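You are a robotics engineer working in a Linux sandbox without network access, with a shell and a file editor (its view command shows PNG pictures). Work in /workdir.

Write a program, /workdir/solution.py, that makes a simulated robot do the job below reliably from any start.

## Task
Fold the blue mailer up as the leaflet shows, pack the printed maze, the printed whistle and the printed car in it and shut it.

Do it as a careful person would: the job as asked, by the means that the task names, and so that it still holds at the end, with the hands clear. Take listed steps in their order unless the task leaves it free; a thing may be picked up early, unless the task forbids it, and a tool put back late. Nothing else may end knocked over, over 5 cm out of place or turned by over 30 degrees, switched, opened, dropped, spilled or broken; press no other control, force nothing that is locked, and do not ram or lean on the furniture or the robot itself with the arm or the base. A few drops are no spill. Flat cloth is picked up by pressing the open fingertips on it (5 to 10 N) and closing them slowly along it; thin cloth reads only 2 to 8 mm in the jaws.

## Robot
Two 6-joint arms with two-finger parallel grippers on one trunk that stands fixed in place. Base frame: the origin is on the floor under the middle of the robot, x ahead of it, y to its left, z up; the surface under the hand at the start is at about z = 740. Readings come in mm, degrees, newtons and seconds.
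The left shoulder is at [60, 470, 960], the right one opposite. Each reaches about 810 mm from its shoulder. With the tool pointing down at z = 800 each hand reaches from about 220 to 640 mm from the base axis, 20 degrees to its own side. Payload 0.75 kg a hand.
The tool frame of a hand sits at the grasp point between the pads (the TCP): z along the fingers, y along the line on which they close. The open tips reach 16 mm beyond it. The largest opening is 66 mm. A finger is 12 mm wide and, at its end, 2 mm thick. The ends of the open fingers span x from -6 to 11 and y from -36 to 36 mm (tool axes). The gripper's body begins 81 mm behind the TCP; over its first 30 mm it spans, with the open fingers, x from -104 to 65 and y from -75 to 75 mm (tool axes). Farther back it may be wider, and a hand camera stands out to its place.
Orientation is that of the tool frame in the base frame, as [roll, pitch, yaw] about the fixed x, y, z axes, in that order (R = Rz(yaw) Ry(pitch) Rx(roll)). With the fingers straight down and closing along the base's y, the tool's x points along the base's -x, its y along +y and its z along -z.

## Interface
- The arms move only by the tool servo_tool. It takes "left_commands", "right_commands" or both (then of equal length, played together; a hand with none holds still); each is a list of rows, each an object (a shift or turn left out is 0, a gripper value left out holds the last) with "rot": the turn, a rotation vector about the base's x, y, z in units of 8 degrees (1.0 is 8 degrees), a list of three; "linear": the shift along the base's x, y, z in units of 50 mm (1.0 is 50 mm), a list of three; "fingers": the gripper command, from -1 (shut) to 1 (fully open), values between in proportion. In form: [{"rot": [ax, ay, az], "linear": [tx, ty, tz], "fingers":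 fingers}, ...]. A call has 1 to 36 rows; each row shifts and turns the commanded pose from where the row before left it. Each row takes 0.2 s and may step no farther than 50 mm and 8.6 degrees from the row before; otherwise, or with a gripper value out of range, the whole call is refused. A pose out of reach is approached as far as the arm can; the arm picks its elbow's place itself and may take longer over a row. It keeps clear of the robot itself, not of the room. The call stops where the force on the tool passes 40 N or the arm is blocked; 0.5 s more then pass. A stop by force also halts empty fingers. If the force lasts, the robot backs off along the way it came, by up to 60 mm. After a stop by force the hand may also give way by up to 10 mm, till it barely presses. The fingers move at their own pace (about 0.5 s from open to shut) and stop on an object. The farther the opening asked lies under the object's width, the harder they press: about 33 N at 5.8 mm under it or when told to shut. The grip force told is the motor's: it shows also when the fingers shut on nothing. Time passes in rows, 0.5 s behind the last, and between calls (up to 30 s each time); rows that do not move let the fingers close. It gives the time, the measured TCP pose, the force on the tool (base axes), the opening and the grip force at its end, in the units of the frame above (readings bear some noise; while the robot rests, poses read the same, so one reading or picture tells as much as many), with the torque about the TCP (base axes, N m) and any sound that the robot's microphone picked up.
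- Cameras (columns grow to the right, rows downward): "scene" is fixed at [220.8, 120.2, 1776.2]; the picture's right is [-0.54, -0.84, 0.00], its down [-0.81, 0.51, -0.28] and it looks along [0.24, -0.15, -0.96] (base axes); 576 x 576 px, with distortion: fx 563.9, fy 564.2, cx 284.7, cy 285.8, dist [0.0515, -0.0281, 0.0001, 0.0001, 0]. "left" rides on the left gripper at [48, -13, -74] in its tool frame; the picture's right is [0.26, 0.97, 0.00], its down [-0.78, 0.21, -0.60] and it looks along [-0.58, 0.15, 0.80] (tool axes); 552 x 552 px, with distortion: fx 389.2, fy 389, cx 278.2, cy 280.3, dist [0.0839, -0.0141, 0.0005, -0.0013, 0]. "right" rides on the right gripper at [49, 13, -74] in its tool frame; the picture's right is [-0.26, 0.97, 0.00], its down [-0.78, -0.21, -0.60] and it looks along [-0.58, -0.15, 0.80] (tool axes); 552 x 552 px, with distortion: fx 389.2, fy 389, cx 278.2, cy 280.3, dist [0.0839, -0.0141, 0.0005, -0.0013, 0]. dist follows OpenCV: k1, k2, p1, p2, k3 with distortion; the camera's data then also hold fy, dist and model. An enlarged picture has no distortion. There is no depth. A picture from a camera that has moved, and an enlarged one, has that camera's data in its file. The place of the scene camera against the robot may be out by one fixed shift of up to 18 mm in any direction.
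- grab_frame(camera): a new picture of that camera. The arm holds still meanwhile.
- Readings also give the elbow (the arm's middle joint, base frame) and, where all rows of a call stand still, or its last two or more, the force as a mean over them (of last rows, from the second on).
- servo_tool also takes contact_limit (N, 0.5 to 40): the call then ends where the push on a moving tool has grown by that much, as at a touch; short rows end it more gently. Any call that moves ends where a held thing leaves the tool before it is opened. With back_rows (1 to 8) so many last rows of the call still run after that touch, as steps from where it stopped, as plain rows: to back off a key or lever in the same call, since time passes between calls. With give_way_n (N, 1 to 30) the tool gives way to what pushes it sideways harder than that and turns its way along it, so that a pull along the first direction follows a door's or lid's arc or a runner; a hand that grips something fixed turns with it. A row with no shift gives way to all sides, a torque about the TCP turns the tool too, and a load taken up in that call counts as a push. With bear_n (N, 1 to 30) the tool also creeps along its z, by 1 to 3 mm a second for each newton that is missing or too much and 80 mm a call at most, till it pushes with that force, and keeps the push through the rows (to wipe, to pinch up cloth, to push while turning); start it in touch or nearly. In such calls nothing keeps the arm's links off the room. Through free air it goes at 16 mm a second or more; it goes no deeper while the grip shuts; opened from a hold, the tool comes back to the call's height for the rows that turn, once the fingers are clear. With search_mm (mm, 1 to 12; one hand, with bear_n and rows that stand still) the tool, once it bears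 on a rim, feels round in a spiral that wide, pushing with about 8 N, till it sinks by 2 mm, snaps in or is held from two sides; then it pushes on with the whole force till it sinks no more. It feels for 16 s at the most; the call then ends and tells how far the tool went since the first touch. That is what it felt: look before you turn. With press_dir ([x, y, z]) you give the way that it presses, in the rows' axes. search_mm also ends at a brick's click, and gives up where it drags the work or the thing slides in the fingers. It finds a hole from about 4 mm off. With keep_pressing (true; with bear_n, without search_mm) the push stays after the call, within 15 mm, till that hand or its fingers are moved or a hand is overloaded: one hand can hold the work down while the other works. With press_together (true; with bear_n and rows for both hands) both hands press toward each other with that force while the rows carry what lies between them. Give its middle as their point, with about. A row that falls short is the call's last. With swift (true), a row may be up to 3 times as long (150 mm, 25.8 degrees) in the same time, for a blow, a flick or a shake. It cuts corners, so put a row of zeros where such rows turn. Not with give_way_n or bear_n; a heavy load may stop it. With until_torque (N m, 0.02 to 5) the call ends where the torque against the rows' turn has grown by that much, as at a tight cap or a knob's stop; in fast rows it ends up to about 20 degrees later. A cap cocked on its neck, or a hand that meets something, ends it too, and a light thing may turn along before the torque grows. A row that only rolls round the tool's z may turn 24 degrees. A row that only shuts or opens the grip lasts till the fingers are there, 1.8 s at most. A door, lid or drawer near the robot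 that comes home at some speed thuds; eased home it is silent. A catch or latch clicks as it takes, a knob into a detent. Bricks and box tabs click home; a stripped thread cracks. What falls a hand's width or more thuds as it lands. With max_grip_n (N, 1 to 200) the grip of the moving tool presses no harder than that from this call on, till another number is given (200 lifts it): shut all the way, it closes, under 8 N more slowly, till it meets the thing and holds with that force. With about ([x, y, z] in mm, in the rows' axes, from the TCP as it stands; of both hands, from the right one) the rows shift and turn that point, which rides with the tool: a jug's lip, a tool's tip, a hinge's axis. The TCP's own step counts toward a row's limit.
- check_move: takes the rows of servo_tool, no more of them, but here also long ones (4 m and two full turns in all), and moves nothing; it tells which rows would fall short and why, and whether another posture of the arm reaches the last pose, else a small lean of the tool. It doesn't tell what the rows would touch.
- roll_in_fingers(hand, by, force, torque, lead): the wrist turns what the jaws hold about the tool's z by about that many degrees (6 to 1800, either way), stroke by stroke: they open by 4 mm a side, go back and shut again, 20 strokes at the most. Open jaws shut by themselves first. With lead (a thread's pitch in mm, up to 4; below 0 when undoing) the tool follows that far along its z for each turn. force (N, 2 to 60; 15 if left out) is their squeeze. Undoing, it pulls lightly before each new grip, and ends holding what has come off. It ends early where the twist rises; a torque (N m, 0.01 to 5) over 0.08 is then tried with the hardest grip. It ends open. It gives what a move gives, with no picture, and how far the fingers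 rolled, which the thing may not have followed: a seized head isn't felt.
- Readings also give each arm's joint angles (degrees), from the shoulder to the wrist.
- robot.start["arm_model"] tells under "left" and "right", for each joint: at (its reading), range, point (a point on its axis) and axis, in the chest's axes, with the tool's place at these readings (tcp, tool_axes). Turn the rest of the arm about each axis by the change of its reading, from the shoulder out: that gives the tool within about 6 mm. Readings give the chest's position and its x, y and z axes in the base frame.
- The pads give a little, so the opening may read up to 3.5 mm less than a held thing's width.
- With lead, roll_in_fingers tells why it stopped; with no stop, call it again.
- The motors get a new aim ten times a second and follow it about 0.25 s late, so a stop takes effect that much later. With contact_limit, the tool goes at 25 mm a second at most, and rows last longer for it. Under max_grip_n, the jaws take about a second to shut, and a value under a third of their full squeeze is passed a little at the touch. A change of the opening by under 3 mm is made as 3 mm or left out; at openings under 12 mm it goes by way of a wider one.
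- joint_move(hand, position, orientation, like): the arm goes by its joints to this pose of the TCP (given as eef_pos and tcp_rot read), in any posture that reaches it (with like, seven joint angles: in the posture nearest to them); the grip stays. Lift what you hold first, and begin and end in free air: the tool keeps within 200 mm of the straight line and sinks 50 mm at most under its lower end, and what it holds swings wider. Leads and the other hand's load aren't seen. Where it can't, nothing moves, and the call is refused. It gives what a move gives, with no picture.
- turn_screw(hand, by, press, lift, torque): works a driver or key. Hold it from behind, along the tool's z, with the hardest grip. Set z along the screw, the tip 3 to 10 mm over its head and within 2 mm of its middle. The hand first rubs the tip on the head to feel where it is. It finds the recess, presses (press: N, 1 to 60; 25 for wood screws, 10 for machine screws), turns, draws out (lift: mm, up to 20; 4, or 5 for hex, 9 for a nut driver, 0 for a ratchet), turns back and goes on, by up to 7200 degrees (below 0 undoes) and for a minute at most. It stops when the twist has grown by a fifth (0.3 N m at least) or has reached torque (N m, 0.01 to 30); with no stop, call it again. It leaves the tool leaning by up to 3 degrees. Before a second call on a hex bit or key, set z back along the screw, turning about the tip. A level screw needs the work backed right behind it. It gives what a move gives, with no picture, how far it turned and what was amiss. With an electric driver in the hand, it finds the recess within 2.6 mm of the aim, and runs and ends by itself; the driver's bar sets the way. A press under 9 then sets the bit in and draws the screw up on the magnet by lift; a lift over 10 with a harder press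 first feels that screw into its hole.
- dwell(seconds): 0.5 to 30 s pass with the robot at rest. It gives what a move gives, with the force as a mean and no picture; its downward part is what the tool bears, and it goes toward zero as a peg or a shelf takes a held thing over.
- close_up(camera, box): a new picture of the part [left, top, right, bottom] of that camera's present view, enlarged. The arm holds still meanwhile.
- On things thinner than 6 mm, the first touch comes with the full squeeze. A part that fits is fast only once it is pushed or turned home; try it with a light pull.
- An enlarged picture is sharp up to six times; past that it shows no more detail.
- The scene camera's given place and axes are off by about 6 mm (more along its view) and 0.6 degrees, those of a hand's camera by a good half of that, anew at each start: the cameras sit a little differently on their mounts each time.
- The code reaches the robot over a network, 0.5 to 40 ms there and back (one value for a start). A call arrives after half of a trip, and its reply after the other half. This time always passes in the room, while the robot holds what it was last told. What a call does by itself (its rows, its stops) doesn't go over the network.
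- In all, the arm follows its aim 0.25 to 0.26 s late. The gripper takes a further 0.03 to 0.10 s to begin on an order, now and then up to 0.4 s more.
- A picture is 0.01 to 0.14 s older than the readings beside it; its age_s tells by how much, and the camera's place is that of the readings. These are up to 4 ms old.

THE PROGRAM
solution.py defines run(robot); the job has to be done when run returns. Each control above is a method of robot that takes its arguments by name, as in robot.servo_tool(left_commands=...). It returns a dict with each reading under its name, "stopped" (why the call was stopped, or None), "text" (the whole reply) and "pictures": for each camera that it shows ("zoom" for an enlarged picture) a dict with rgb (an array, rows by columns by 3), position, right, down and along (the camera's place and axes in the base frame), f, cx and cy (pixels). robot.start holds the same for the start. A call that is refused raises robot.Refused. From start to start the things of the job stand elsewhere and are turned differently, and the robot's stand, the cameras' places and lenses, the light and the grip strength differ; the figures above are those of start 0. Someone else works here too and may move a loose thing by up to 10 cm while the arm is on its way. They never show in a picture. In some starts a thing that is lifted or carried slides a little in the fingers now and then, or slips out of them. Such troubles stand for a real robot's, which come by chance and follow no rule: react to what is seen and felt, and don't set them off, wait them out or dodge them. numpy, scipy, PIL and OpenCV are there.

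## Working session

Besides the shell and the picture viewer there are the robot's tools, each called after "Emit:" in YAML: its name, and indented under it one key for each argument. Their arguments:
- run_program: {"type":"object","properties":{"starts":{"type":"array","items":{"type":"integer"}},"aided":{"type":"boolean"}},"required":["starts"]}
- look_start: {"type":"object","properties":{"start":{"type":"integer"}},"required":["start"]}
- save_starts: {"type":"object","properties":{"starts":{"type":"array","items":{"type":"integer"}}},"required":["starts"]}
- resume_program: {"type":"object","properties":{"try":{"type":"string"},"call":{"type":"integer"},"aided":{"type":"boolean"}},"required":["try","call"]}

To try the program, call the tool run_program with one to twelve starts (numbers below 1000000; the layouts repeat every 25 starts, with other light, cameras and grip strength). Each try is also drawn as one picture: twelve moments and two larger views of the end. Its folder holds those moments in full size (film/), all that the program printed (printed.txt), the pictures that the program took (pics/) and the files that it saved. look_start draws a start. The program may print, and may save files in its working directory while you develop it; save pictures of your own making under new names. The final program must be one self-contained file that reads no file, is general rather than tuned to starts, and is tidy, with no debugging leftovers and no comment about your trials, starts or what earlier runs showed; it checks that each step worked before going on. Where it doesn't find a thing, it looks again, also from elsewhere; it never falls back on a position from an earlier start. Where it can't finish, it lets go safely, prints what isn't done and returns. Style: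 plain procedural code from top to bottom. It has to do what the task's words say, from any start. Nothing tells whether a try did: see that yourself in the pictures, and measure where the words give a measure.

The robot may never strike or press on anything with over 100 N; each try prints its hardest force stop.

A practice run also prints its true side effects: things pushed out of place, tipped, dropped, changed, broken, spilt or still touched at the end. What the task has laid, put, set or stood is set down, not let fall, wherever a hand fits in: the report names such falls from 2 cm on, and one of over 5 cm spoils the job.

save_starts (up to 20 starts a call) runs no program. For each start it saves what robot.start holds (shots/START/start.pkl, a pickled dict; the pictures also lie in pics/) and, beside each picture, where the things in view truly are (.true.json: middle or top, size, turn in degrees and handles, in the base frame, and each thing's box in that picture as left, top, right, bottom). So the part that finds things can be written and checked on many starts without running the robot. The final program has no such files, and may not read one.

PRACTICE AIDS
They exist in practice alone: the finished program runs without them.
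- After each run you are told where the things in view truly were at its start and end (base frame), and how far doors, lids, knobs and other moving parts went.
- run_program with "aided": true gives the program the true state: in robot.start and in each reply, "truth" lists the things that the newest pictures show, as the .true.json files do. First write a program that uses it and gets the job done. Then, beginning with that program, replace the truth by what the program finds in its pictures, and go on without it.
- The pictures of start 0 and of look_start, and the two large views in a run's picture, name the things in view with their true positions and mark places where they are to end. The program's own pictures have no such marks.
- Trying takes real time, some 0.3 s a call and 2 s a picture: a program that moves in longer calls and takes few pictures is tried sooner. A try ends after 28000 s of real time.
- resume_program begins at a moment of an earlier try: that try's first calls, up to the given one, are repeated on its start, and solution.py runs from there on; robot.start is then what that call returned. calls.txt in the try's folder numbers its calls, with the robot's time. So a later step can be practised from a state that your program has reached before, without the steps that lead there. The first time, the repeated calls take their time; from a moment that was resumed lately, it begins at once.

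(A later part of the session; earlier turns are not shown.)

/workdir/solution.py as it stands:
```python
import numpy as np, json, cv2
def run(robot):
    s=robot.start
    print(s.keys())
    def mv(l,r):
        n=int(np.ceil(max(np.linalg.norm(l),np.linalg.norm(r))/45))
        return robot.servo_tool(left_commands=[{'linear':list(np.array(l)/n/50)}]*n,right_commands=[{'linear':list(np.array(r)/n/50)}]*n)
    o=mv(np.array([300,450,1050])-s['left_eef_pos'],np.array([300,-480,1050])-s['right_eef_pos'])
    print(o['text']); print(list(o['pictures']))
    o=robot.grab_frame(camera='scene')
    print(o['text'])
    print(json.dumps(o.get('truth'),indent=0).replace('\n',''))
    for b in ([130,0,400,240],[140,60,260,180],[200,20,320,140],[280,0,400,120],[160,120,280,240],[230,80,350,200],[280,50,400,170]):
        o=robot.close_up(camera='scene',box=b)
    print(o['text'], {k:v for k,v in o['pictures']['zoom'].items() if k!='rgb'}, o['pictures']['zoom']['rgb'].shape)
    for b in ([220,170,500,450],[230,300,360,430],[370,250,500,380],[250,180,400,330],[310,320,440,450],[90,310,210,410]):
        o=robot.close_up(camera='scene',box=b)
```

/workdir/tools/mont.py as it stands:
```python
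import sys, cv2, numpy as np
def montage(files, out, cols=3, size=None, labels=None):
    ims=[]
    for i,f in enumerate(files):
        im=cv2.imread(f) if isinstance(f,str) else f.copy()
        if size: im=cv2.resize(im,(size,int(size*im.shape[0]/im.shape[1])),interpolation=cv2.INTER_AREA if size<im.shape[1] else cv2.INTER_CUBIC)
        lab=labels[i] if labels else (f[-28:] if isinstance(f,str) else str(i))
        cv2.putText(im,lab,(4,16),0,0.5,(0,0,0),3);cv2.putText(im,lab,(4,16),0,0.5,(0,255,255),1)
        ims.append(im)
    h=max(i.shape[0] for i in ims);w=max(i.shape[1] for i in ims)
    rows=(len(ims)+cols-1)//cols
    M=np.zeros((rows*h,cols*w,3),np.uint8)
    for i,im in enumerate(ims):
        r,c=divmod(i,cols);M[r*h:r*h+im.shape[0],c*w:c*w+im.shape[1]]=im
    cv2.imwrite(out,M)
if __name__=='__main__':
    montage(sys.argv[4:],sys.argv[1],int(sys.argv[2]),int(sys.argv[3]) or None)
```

View /workdir/view/a.png

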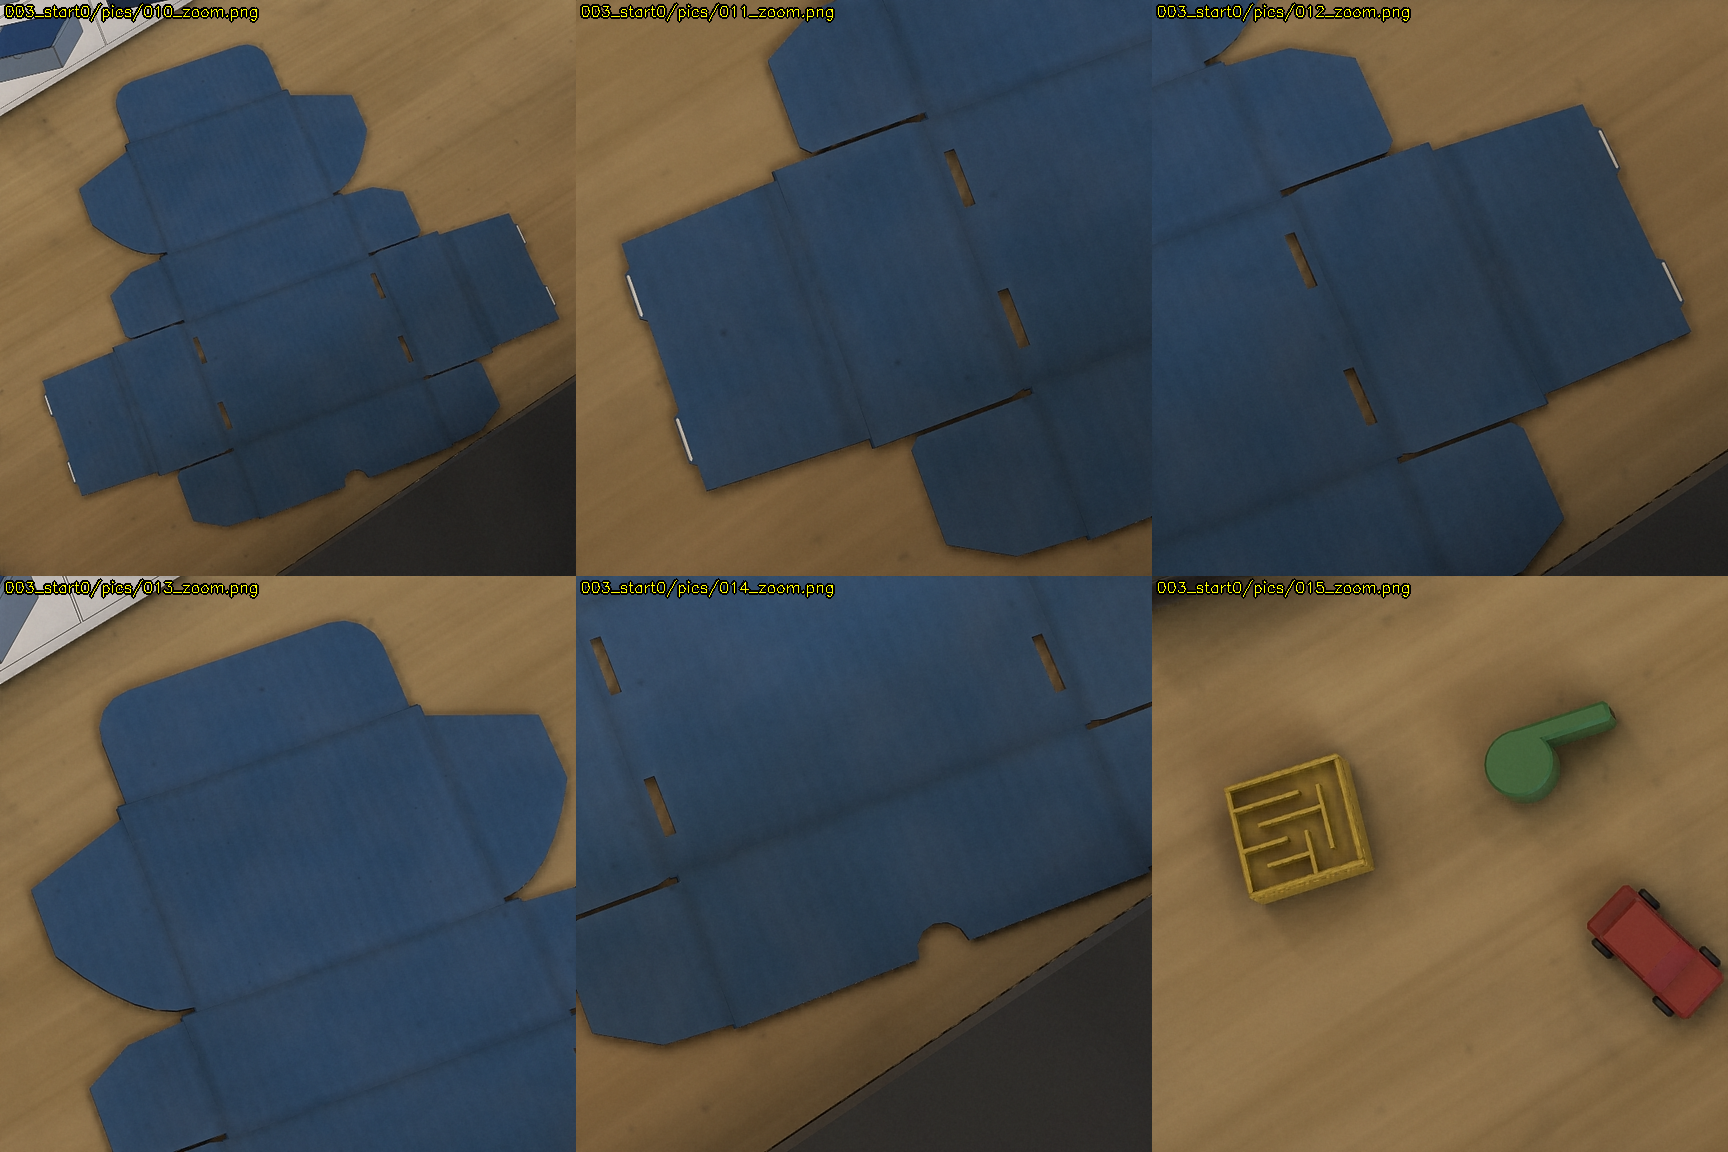

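View /workdir/runs/003_start0/film.png

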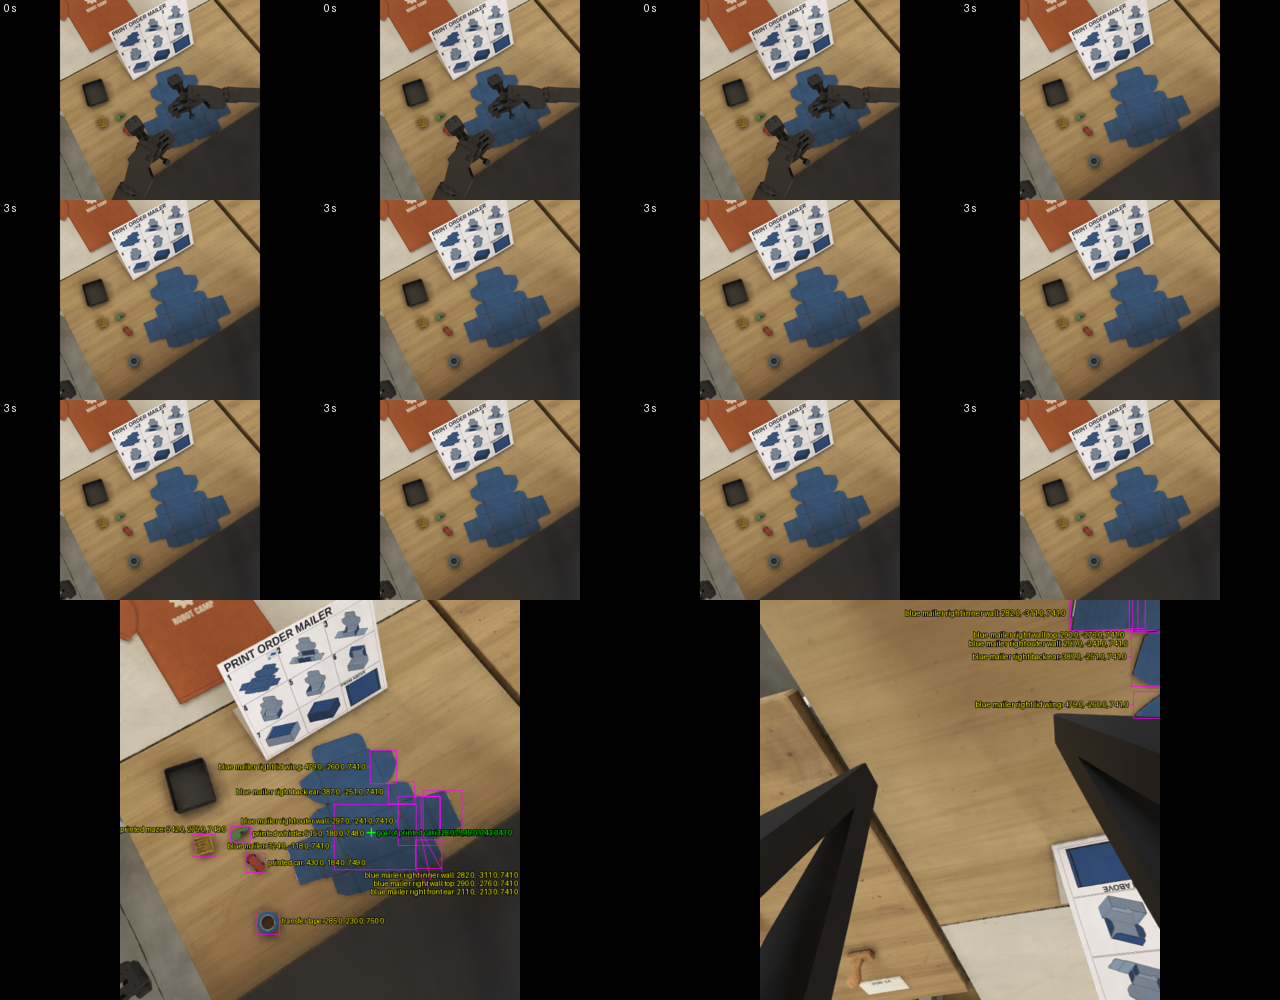

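```bash
cd /workdir; cat > tools/geo.py <<'E'
import json,numpy as np,collections
D=collections.defaultdict(list)
for s in range(30):
    T={}
    for c in ('scene','left','right'):
        for t in json.load(open(f'shots/{s}/pics/000_{c}.true.json'))['things']: T[t['name']]=t
    if s==0: print(list(T))
    m=T['blue mailer'];c=np.array(m['centre']);a=np.radians(m['yaw']+90)
    R=np.array([[np.cos(a),np.sin(a),0],[-np.sin(a),np.cos(a),0],[0,0,1]])
    for n,t in T.items():
        if 'mailer ' in n:
            for k in ('centre','pivot','top'):
                if k in t: D[n,k].append(R@(np.array(t[k])-c))
            if 'handles' in t: D[n,'h'].append(R@(np.array(t['handles'][0])-c))
        elif 'tray' in n or 'leaf' in n: print(s,t)
for k in sorted(D): print(k,len(D[k]),np.round(np.mean(D[k],0),1))
E
python3 tools/geo.py
cat > tools/rect.py <<'E'
import json,numpy as np,cv2
def proj(cam,P):
    d=P-np.array(cam['position']);x=d@np.array(cam['right']);y=d@np.array(cam['down']);z=d@np.array(cam['along'])
    x=x/z;y=y/z
    if 'dist' in cam:
        k1,k2,p1,p2,k3=cam['dist'];r=x*x+y*y;g=1+k1*r+k2*r*r+k3*r**3
        x,y=x*g+2*p1*x*y+p2*(r+2*x*x),y*g+p1*(r+2*y*y)+2*p2*x*y
    return np.stack([cam['f']*x+cam['cx'],cam.get('fy',cam['f'])*y+cam['cy']],-1)
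if __name__=='__main__':
    a=np.radians(-12);S=3
    U,V=np.meshgrid(np.arange(310*S,-140*S,-1)/S,np.arange(245*S,-245*S,-1)/S,indexing='ij')
    P=np.stack([324+U*np.cos(a)-V*np.sin(a),-118+U*np.sin(a)+V*np.cos(a),U*0+742],-1)
    out=np.zeros(U.shape+(3,),np.uint8)
    for i in (10,11,12,13,14):
        cam=json.load(open(f'runs/003_start0/pics/0{i}_zoom.json'));im=cv2.imread(f'runs/003_start0/pics/0{i}_zoom.png')
        p=proj(cam,P).astype(np.float32);ok=(p>2).all(-1)&(p<573).all(-1)
        w=cv2.remap(im,p[...,0],p[...,1],cv2.INTER_CUBIC);out[ok]=w[ok]
    out=np.clip(out*1.7,0,255).astype(np.uint8)
    cv2.imwrite('view/rect_raw.png',out)
    for u in range(-100,301,50):
        y=(310-u)*S;cv2.line(out,(0,y),(15,y),(0,255,255));cv2.putText(out,str(u),(16,y+5),0,.5,(0,255,255))
    for v in range(-200,201,50):
        x=(245-v)*S;cv2.line(out,(x,0),(x,15),(0,255,255));cv2.putText(out,str(v),(x-10,30),0,.5,(0,255,255))
    cv2.imwrite('view/a.png',out)
E
python3 tools/rect.py
```

```text
['blue mailer', 'printed maze', 'blue mailer inside', 'printed whistle', 'printed car', 'blue mailer left outer wall', 'blue mailer back wall', 'blue mailer left back ear', 'blue mailer front wall', 'blue mailer left wall top', 'blue mailer left front ear', 'blue mailer left inner wall', 'blue mailer right outer wall', 'blue mailer lid', 'blue mailer right back ear', 'blue mailer left lid wing']
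13 {'name': 'tape tray', 'centre': [655.0, 280.0, 754.0], 'size': [130.0, 110.0, 28.0], 'yaw': 168.0, 'tilt': 0, 'foot_top_z': [740.0, 768.0]}
('blue mailer back wall', 'centre') 30 [91.7  0.   0. ]
('blue mailer back wall', 'pivot') 30 [59. -0.  0.]
('blue mailer front wall', 'centre') 30 [-91.2   0.1   0. ]
('blue mailer front wall', 'pivot') 30 [-59.    0.1   0. ]
('blue mailer inside', 'top') 30 [4.  0.1 2. ]
('blue mailer left back ear', 'centre') 23 [ 90.2 116.1   0. ]
('blue mailer left back ear', 'h') 23 [ 86.4 137.    0. ]
('blue mailer left back ear', 'pivot') 23 [92.3 89.8  0. ]
('blue mailer left front ear', 'centre') 23 [-90.1 116.2   0. ]
('blue mailer left front ear', 'h') 23 [-86.2 137.    0. ]
('blue mailer left front ear', 'pivot') 23 [-92.3  89.9   0. ]
('blue mailer left inner wall', 'centre') 16 [ -0.  197.2   0. ]
('blue mailer left inner wall', 'h') 16 [ -0.3 221.3   0. ]
('blue mailer left inner wall', 'pivot') 16 [ -0.2 165.1   0. ]
('blue mailer left lid wing', 'centre') 9 [182.2 105.7   0. ]
('blue mailer left lid wing', 'h') 9 [194.3 129.5   0. ]
('blue mailer left lid wing', 'pivot') 9 [179.8  81.7   0. ]
('blue mailer left outer wall', 'centre') 26 [1.000e-01 1.261e+02 0.000e+00]
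('blue mailer left outer wall', 'pivot') 26 [ 0.  93.3  0. ]
('blue mailer left wall top', 'centre') 23 [  0.  161.8   0. ]
('blue mailer left wall top', 'pivot') 23 [ -0.2 158.4   0. ]
('blue mailer lid', 'centre') 14 [ 1.814e+02 -1.000e-01  0.000e+00]
('blue mailer lid', 'pivot') 14 [1.239e+02 1.000e-01 0.000e+00]
('blue mailer right back ear', 'centre') 28 [  90.1 -116.3    0. ]
('blue mailer right back ear', 'h') 28 [  86.2 -136.8    0. ]
('blue mailer right back ear', 'pivot') 28 [ 92.1 -89.8   0. ]
('blue mailer right front ear', 'centre') 23 [ -90.2 -116.2    0. ]
('blue mailer right front ear', 'h') 23 [ -86.3 -136.8    0. ]
('blue mailer right front ear', 'pivot') 23 [-92.2 -89.8   0. ]
('blue mailer right inner wall', 'centre') 6 [  -0.4 -196.8    0. ]
('blue mailer right inner wall', 'h') 6 [  -0.4 -220.9    0. ]
('blue mailer right inner wall', 'pivot') 6 [  -0.4 -164.6    0. ]
('blue mailer right lid wing', 'centre') 5 [ 181.5 -107.     0. ]
('blue mailer right lid wing', 'h') 5 [ 193.4 -130.7    0. ]
('blue mailer right lid wing', 'pivot') 5 [179.4 -82.6   0. ]
('blue mailer right outer wall', 'centre') 29 [-1.000e-01 -1.259e+02  0.000e+00]
('blue mailer right outer wall', 'pivot') 29 [  0.  -93.2   0. ]
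('blue mailer right wall top', 'centre') 21 [  -0.2 -161.8    0. ]
('blue mailer right wall top', 'pivot') 21 [-1.000e-01 -1.583e+02  0.000e+00]
('blue mailer tuck flap', 'centre') 3 [ 2.676e+02 -1.000e-01  0.000e+00]
('blue mailer tuck flap', 'h') 3 [288.8   0.    0. ]
('blue mailer tuck flap', 'pivot') 3 [2.386e+02 1.000e-01 0.000e+00]
```

View /workdir/view/a.png

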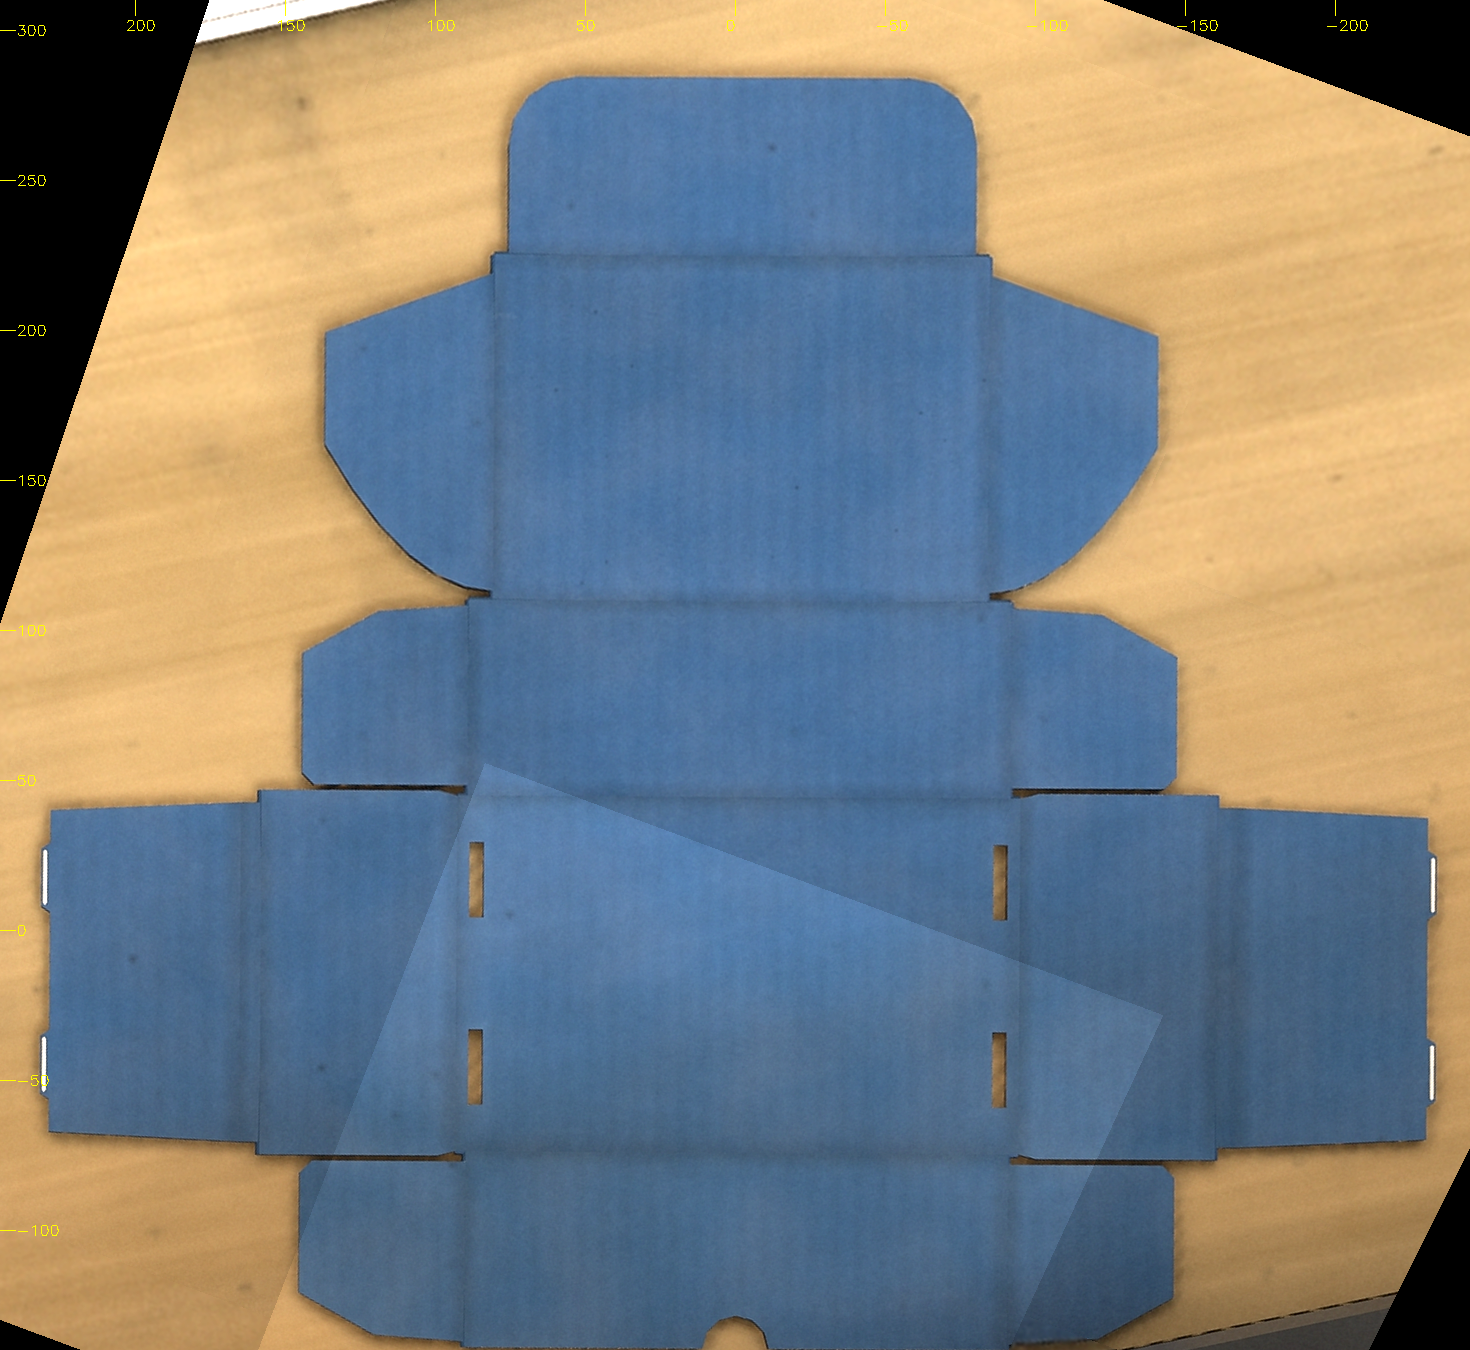

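```bash
cd /workdir; mkdir -p exp; cat > lib0.py <<'E'
import numpy as np, cv2, json, pickle, time
from scipy.spatial.transform import Rotation as Rot
np.set_printoptions(precision=1,suppress=True,linewidth=200)
S={}
def unit(v):
    v=np.array(v,float);return v/np.linalg.norm(v)
def frame(z,x):
    z=unit(z);x=np.array(x,float);x=unit(x-z*(x@z));return np.stack([x,np.cross(z,x),z],1)
def begin(robot):
    S['robot']=robot;S['o']=robot.start;S['log']=[];S['n']=0
def pos(h): return np.array(S['o'][h+'_eef_pos'])
def ori(h): return Rot.from_euler('xyz',S['o'][h+'_tcp_rot'],degrees=True).as_matrix()
def call(name,**k):
    o=getattr(S['robot'],name)(**k);S['n']+=1
    if 'left_eef_pos' in o: S['o']=o
    S['log'].append(dict(n=S['n'],name=name,k=k,o={a:b for a,b in o.items() if a!='pictures'},read={a:b for a,b in S['o'].items() if a!='pictures'}))
    return o
def save(): pickle.dump(S['log'],open('log.pkl','wb'))
def rows(dp,dR=None,n=None,f=None,speed=40):
    rv=np.zeros(3) if dR is None else np.degrees(Rot.from_matrix(dR).as_rotvec())
    if n is None: n=max(1,int(np.ceil(max(np.linalg.norm(dp)/speed,np.linalg.norm(rv)/8))))
    r={'linear':[float(a) for a in np.array(dp)/n/50],'rot':[float(a) for a in rv/n/8]}
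    if f is not None: r['fingers']=f
    return [dict(r) for _ in range(n)]
def servo(h,r,**k): return call('servo_tool',**{h+'_commands':r},**k)
def goto(h,p,R=None,f=None,speed=40,**k):
    return servo(h,rows(np.array(p)-pos(h),None if R is None else R@ori(h).T,f=f,speed=speed),**k)
def show(tag,h):
    o=S['o'];print(S['n'],tag,h,'t',o['clock'],pos(h),np.array(o[h+'_tcp_rot']),'F',np.array(o[h+'_ft_force']),'w',o[h+'_width'],o['stopped'] or '')
def proj(cam,P):
    d=np.array(P,float)-cam['position'];z=d@cam['along'];x=d@cam['right']/z;y=d@cam['down']/z
    if 'dist' in cam:
        k1,k2,p1,p2,k3=cam['dist'];r=x*x+y*y;g=1+k1*r+k2*r*r+k3*r**3
        x,y=x*g+2*p1*x*y+p2*(r+2*x*x),y*g+p1*(r+2*y*y)+2*p2*x*y
    return np.stack([cam['f']*x+cam['cx'],cam.get('fy',cam['f'])*y+cam['cy']],-1)
def zoom(P,half):
    cam=S['scene'];c=proj(cam,P);r=half*cam['f']/np.linalg.norm(np.array(P)-cam['position'])
    c=np.clip(c,r,575-r)
    return call('close_up',camera='scene',box=[int(c[0]-r),int(c[1]-r),int(c[0]+r),int(c[1]+r)])
E
cat > exp/e1.py <<'E'
def run(robot):
    import os,sys
    print(os.getcwd(),os.listdir('.'))
    begin(robot);S['scene']=robot.start['pictures']['scene']
    goto('left',[300,430,1050]);show('away','left')
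    h='right'
    for i in range(3):
        servo(h,rows([0,0,0]));show('zero',h)
    for i in range(6):
        servo(h,rows([1,0,0]));show('+1x',h)
    for i in range(6):
        servo(h,rows([-1,0,0]));show('-1x',h)
    for i in range(6):
        servo(h,rows([0,0,-1]));show('-1z',h)
    for i in range(6):
        servo(h,rows([0,0,1]));show('+1z',h)
    al=S['scene']['along'];P=np.array([420,0,1000.])
    d=unit(P-S['scene']['position'])
    z=unit(np.array([0.5,1,0])-d*(d@[0.5,1,0]))
    for x in (d,np.cross(d,z),-d):
        R=frame(z,x)
        goto(h,P,R,f=1);show('pose',h)
        zoom(P-z*90,150);zoom(P-z*30,70)
        call('grab_frame',camera='right')
        servo(h,rows([0,0,0],f=-1))
        zoom(P-z*30,70)
        call('grab_frame',camera='right')
    print(S['o']['text'])
    goto('left',[400,250,950],frame([-1,-0.6,-0.3],[0,0,-1]));show('look','left')
    call('grab_frame',camera='left')
    save()
E
cat > mk.sh <<'E'
#!/bin/bash
cat "$@" > /workdir/solution.py
E
chmod +x mk.sh; ./mk.sh lib0.py exp/e1.py
```

```text
(no output)
```

Emit:
run_program:
  starts: [0]
  aided: true

```text
start 0: the program ran to its end; ended at 38 s after 51 calls; force stops 0; side effects: none; picture: runs/004_start0/film.png
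truly, at the start (base frame, mm): blue mailer middle [324.0, -118.0, 741.0], turned -102.0 degrees; printed maze middle [542.0, 275.0, 748.0], turned 166.0 degrees; blue mailer inside top [328.0, -119.0, 743.0], turned -102.0 degrees; printed whistle middle [515.0, 180.0, 748.0], turned -104.0 degrees; printed car middle [430.0, 184.0, 749.0], turned -164.0 degrees; blue mailer left outer wall middle [350.0, 5.0, 741.0], turned to -0.0 degrees (shut 90.0, open 0.0); blue mailer back wall middle [413.0, -137.0, 741.0], turned to -0.0 degrees (shut 90.0, open 0.0); blue mailer left back ear middle [436.0, -24.0, 741.0], turned to 0.0 degrees (shut 90.0, open 0.0); blue mailer front wall middle [234.0, -99.0, 741.0], turned to 0.0 degrees (shut 90.0, open 0.0); blue mailer left wall top middle [358.0, 40.0, 741.0], turned to 0.0 degrees (shut 90.0, open 0.0); blue mailer left front ear middle [260.0, 14.0, 741.0], turned to -0.0 degrees (shut 90.0, open 0.0); blue mailer left inner wall middle [365.0, 75.0, 741.0], turned to 0.0 degrees (shut 90.0, open 0.0); blue mailer right outer wall middle [297.0, -241.0, 741.0], turned to -0.0 degrees (shut 90.0, open 0.0); blue mailer lid middle [501.0, -156.0, 741.0], turned to -0.0 degrees (shut 90.0, open 0.0); blue mailer right back ear middle [387.0, -251.0, 741.0], turned to 0.0 degrees (shut 90.0, open 0.0); blue mailer left lid wing middle [524.0, -53.0, 741.0], turned to 0.0 degrees (shut 90.0, open 0.0)
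truly, at the end (base frame, mm): blue mailer middle [324.0, -118.0, 741.0], turned -102.0 degrees; printed maze middle [542.0, 275.0, 748.0], turned 166.0 degrees; blue mailer inside top [328.0, -119.0, 743.0], turned -102.0 degrees; printed whistle middle [515.0, 180.0, 748.0], turned -104.0 degrees; printed car middle [430.0, 184.0, 749.0], turned -164.0 degrees; transfer tape middle [285.0, 230.0, 750.0], turned -99.0 degrees; blue mailer left back ear middle [436.0, -24.0, 741.0], turned to 0.0 degrees (shut 90.0, open 0.0); blue mailer left outer wall middle [350.0, 5.0, 741.0], turned to -0.0 degrees (shut 90.0, open 0.0); blue mailer left wall top middle [358.0, 40.0, 741.0], turned to 0.0 degrees (shut 90.0, open 0.0); blue mailer left inner wall middle [365.0, 75.0, 741.0], turned to 0.0 degrees (shut 90.0, open 0.0); blue mailer left lid wing middle [524.0, -53.0, 741.0], turned to 0.0 degrees (shut 90.0, open 0.0); blue mailer back wall middle [413.0, -137.0, 741.0], turned to -0.0 degrees (shut 90.0, open 0.0); blue mailer left front ear middle [260.0, 14.0, 741.0], turned to -0.0 degrees (shut 90.0, open 0.0); blue mailer lid middle [501.0, -156.0, 741.0], turned to -0.0 degrees (shut 90.0, open 0.0); blue mailer front wall middle [234.0, -99.0, 741.0], turned to 0.0 degrees (shut 90.0, open 0.0); blue mailer right back ear middle [387.0, -251.0, 741.0], turned to 0.0 degrees (shut 90.0, open 0.0)
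truly, parts that move: blue mailer left outer wall turns from 90 (shut) to 0 (open) degrees: -0 at the start, -0 to -0 on the way, -0 at the end; blue mailer back wall turns from 90 (shut) to 0 (open) degrees: -0 at the start, -0 to -0 on the way, -0 at the end; blue mailer left back ear turns from 90 (shut) to 0 (open) degrees: 0 at the start, 0 to 0 on the way, 0 at the end; blue mailer front wall turns from 90 (shut) to 0 (open) degrees: 0 at the start, 0 to 0 on the way, 0 at the end; blue mailer left wall top turns from 90 (shut) to 0 (open) degrees: 0 at the start, 0 to 0 on the way, 0 at the end; blue mailer left front ear turns from 90 (shut) to 0 (open) degrees: -0 at the start, -0 to -0 on the way, -0 at the end; blue mailer left inner wall turns from 90 (shut) to 0 (open) degrees: 0 at the start, 0 to 0 on the way, 0 at the end; blue mailer right outer wall turns from 90 (shut) to 0 (open) degrees: -0 at the start, -0 to -0 on the way, -0 at the end
6.0 
14 -1x right t 11.8 [347.4 -81.5 980.8] [-179.7   -0.2 -179.8] F [3.7 4.6 2.3] w 66.0 
15 -1x right t 12.5 [346.4 -81.7 980.1] [-179.5   -0.3 -179.8] F [3.8 4.2 2.8] w 66.0 
16 -1x right t 13.2 [345.7 -82.  979. ] [-179.4   -0.4 -179.8] F [4.3 5.2 2.7] w 66.0 
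17 -1z right t 14.1 [345.1 -81.3 978.6] [-179.5   -0.4 -179.8] F [4.8 5.  2.5] w 66.0 
18 -1z right t 14.8 [345.2 -81.5 977. ] [-179.5   -0.4 -179.8] F [4.  5.4 3. ] w 66.0 
19 -1z right t 15.6 [345.4 -81.2 976.5] [-179.6   -0.3 -179.8] F [3.5 4.1 2.3] w 66.0 
20 -1z right t 16.3 [344.9 -81.4 975.2] [-179.5   -0.3 -179.8] F [4.6 4.7 2.3] w 66.0 
21 -1z right t 17.0 [344.6 -81.9 973.1] [-179.4   -0.4 -179.8] F [3.7 4.9 1.5] w 66.0 
22 -1z right t 17.8 [344.8 -81.7 973. ] [-179.5   -0.3 -179.8] F [3.1 4.1 2.5] w 66.0 
23 +1z right t 18.5 [344.6 -82.  971.7] [-179.4   -0.4 -179.8] F [ 0.3  1.1 -0.5] w 66.0 
24 +1z right t 19.2 [344.6 -82.  971.7] [-179.4   -0.4 -179.8] F [-0.2 -2.  -1.2] w 66.0 
25 +1z right t 19.9 [344.4 -82.4 971.8] [-179.3   -0.5 -179.8] F [-2.8 -3.5 -2.4] w 66.0 
26 +1z right t 20.7 [343.9 -82.8 972.7] [-179.2   -0.6 -179.8] F [-4.5 -6.1 -5. ] w 66.0 
27 +1z right t 21.4 [343.8 -83.  973. ] [-179.2   -0.6 -179.8] F [-3.6 -5.4 -3. ] w 66.0 
28 +1z right t 22.1 [343.9 -83.  973.8] [-179.1   -0.6 -179.8] F [-3.4 -4.8 -3.7] w 66.0 
29 pose right t 25.1 [396.1 -23.9 992.8] [ 179.7   62.2 -132.3] F [ 2.8  4.3 -0.9] w 66.0 
36 pose right t 28.9 [ 408.6   -9.2 1006.2] [-98.6  24.7 -42.5] F [ 0.9 -0.6  3.9] w 66.0 
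43 pose right t 31.8 [ 409.7   -5.6 1003. ] [-94.6  -2.4 -38.5] F [0.4 1.  2.1] w 66.0 
clock: 33.0
left_eef_pos: [298.7, 430.6, 1053.4]
left_tcp_rot: [-179.9, -0.8, -179.8]
left_ft_force: [2.7, -1.0, 0.1]
left_mean force: [2.38, -0.66, -0.12]
left_moment: [0.05, -0.01, 0.02]
left_width: 66.0
left_gripper_force: 0.0
left_joint angles: [9.1, -21.6, 0.0, 113.2, 0.3, 89.3, 9.2]
left_elbow: [5.0, 479.0, 1260.9]
right_eef_pos: [409.9, -6.1, 1002.2]
right_tcp_rot: [-94.8, -2.4, -38.6]
right_ft_force: [0.5, -1.0, 0.7]
right_mean force: [0.87, -0.35, 1.55]
right_moment: [0.14, -0.16, 0.02]
right_width: 0.0
right_gripper_force: 25.2
right_joint angles: [54.0, 20.3, 0.0, 111.9, -175.3, 37.5, 84.0]
right_elbow: [154.0, -341.0, 1220.9]
right joints allow a turn about the tool's z of: [90.0, -260.0]
chest position: [-0.2, 0.1, 959.9]
chest axes: [[1.0, 0.0, 0.0], [0.0, 1.0, 0.0], [0.0, 0.0, 1.0]]
50 look left t 37.6 [399.4 252.9 948.9] [-175.8   76.8   35.4] F [-10.1   2.    2.8] w 66.0
```

```bash
cd /workdir; d=$(ls -d runs/* | tail -1); ls $d; cut -c1-200 $d/printed.txt; python3 tools/mont.py view/a.png 5 400 $(ls $d/pics/*.png | tail -n +4)
```

```text
calls.txt
film
film.png
log.pkl
pics
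printed.txt
solution.py
/workdir/runs/004_start0 ['.link', 'solution.py', 'printed.txt', 'pics']
1 away left t 2.2 [ 299.9  428.8 1053.1] [180.   -1.1 179.9] F [ 7.2 -1.   3.7] w 66.0 
2 zero right t 2.9 [344.2 -81.7 977.7] [-179.3   -0.5 -179.9] F [1.4 2.  1.1] w 66.0 
3 zero right t 3.6 [344.2 -81.7 977.7] [-179.3   -0.5 -179.9] F [1.7 1.4 0.3] w 66.0 
4 zero right t 4.4 [344.2 -81.7 977.7] [-179.3   -0.5 -179.9] F [1.6 2.  1.3] w 66.0 
5 +1x right t 5.1 [344.2 -81.7 977.7] [-179.3   -0.5 -179.9] F [-1.7 -2.3 -0.7] w 66.0 
6 +1x right t 5.8 [344.2 -81.7 977.8] [-179.3   -0.5 -179.9] F [-2.4 -2.3 -0.6] w 66.0 
7 +1x right t 6.5 [345.4 -81.9 978.2] [-179.4   -0.4 -179.9] F [-5.6 -7.1 -2.9] w 66.0 
8 +1x right t 7.3 [346.5 -81.6 979.4] [-179.6   -0.3 -179.9] F [-5.8 -7.9 -3.1] w 66.0 
9 +1x right t 8.1 [347.  -81.9 979.7] [-179.6   -0.3 -179.9] F [-6.1 -7.9 -3.8] w 66.0 
10 +1x right t 8.8 [348.2 -81.9 980.9] [-179.7   -0.2 -179.9] F [-5.6 -7.2 -3. ] w 66.0 
11 -1x right t 9.6 [348.3 -81.9 981. ] [-179.7   -0.2 -179.9] F [-5.6 -7.9 -3.5] w 66.0 
12 -1x right t 10.3 [348.3 -81.9 981. ] [-179.7   -0.2 -179.9] F [0.  0.3 1.8] w 66.0 
13 -1x right t 11.1 [347.9 -81.6 980.9] [-179.7   -0.2 -179.9] F [ 0.7 -1.6 -0.6] w 66.0 
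14 -1x right t 11.8 [347.4 -81.5 980.8] [-179.7   -0.2 -179.8] F [3.7 4.6 2.3] w 66.0 
15 -1x right t 12.5 [346.4 -81.7 980.1] [-179.5   -0.3 -179.8] F [3.8 4.2 2.8] w 66.0 
16 -1x right t 13.2 [345.7 -82.  979. ] [-179.4   -0.4 -179.8] F [4.3 5.2 2.7] w 66.0 
17 -1z right t 14.1 [345.1 -81.3 978.6] [-179.5   -0.4 -179.8] F [4.8 5.  2.5] w 66.0 
18 -1z right t 14.8 [345.2 -81.5 977. ] [-179.5   -0.4 -179.8] F [4.  5.4 3. ] w 66.0 
19 -1z right t 15.6 [345.4 -81.2 976.5] [-179.6   -0.3 -179.8] F [3.5 4.1 2.3] w 66.0 
20 -1z right t 16.3 [344.9 -81.4 975.2] [-179.5   -0.3 -179.8] F [4.6 4.7 2.3] w 66.0 
21 -1z right t 17.0 [344.6 -81.9 973.1] [-179.4   -0.4 -179.8] F [3.7 4.9 1.5] w 66.0 
22 -1z right t 17.8 [344.8 -81.7 973. ] [-179.5   -0.3 -179.8] F [3.1 4.1 2.5] w 66.0 
23 +1z right t 18.5 [344.6 -82.  971.7] [-179.4   -0.4 -179.8] F [ 0.3  1.1 -0.5] w 66.0 
24 +1z right t 19.2 [344.6 -82.  971.7] [-179.4   -0.4 -179.8] F [-0.2 -2.  -1.2] w 66.0 
25 +1z right t 19.9 [344.4 -82.4 971.8] [-179.3   -0.5 -179.8] F [-2.8 -3.5 -2.4] w 66.0 
26 +1z right t 20.7 [343.9 -82.8 972.7] [-179.2   -0.6 -179.8] F [-4.5 -6.1 -5. ] w 66.0 
27 +1z right t 21.4 [343.8 -83.  973. ] [-179.2   -0.6 -179.8] F [-3.6 -5.4 -3. ] w 66.0 
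28 +1z right t 22.1 [343.9 -83.  973.8] [-179.1   -0.6 -179.8] F [-3.4 -4.8 -3.7] w 66.0 
29 pose right t 25.1 [396.1 -23.9 992.8] [ 179.7   62.2 -132.3] F [ 2.8  4.3 -0.9] w 66.0 
36 pose right t 28.9 [ 408.6   -9.2 1006.2] [-98.6  24.7 -42.5] F [ 0.9 -0.6  3.9] w 66.0 
43 pose right t 31.8 [ 409.7   -5.6 1003. ] [-94.6  -2.4 -38.5] F [0.4 1.  2.1] w 66.0 
clock: 33.0
left_eef_pos: [298.7, 430.6, 1053.4]
left_tcp_rot: [-179.9, -0.8, -179.8]
left_ft_force: [2.7, -1.0, 0.1]
left_mean force: [2.38, -0.66, -0.12]
left_moment: [0.05, -0.01, 0.02]
left_width: 66.0
left_gripper_force: 0.0
left_joint angles: [9.1, -21.6, 0.0, 113.2, 0.3, 89.3, 9.2]
left_elbow: [5.0, 479.0, 1260.9]
right_eef_pos: [409.9, -6.1, 1002.2]
right_tcp_rot: [-94.8, -2.4, -38.6]
right_ft_force: [0.5, -1.0, 0.7]
right_mean force: [0.87, -0.35, 1.55]
right_moment: [0.14, -0.16, 0.02]
right_width: 0.0
right_gripper_force: 25.2
right_joint angles: [54.0, 20.3, 0.0, 111.9, -175.3, 37.5, 84.0]
right_elbow: [154.0, -341.0, 1220.9]
right joints allow a turn about the tool's z of: [90.0, -260.0]
chest position: [-0.2, 0.1, 959.9]
chest axes: [[1.0, 0.0, 0.0], [0.0, 1.0, 0.0], [0.0, 0.0, 1.0]]
50 look left t 37.6 [399.4 252.9 948.9] [-175.8   76.8   35.4] F [-10.1   2.    2.8] w 66.0 
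```

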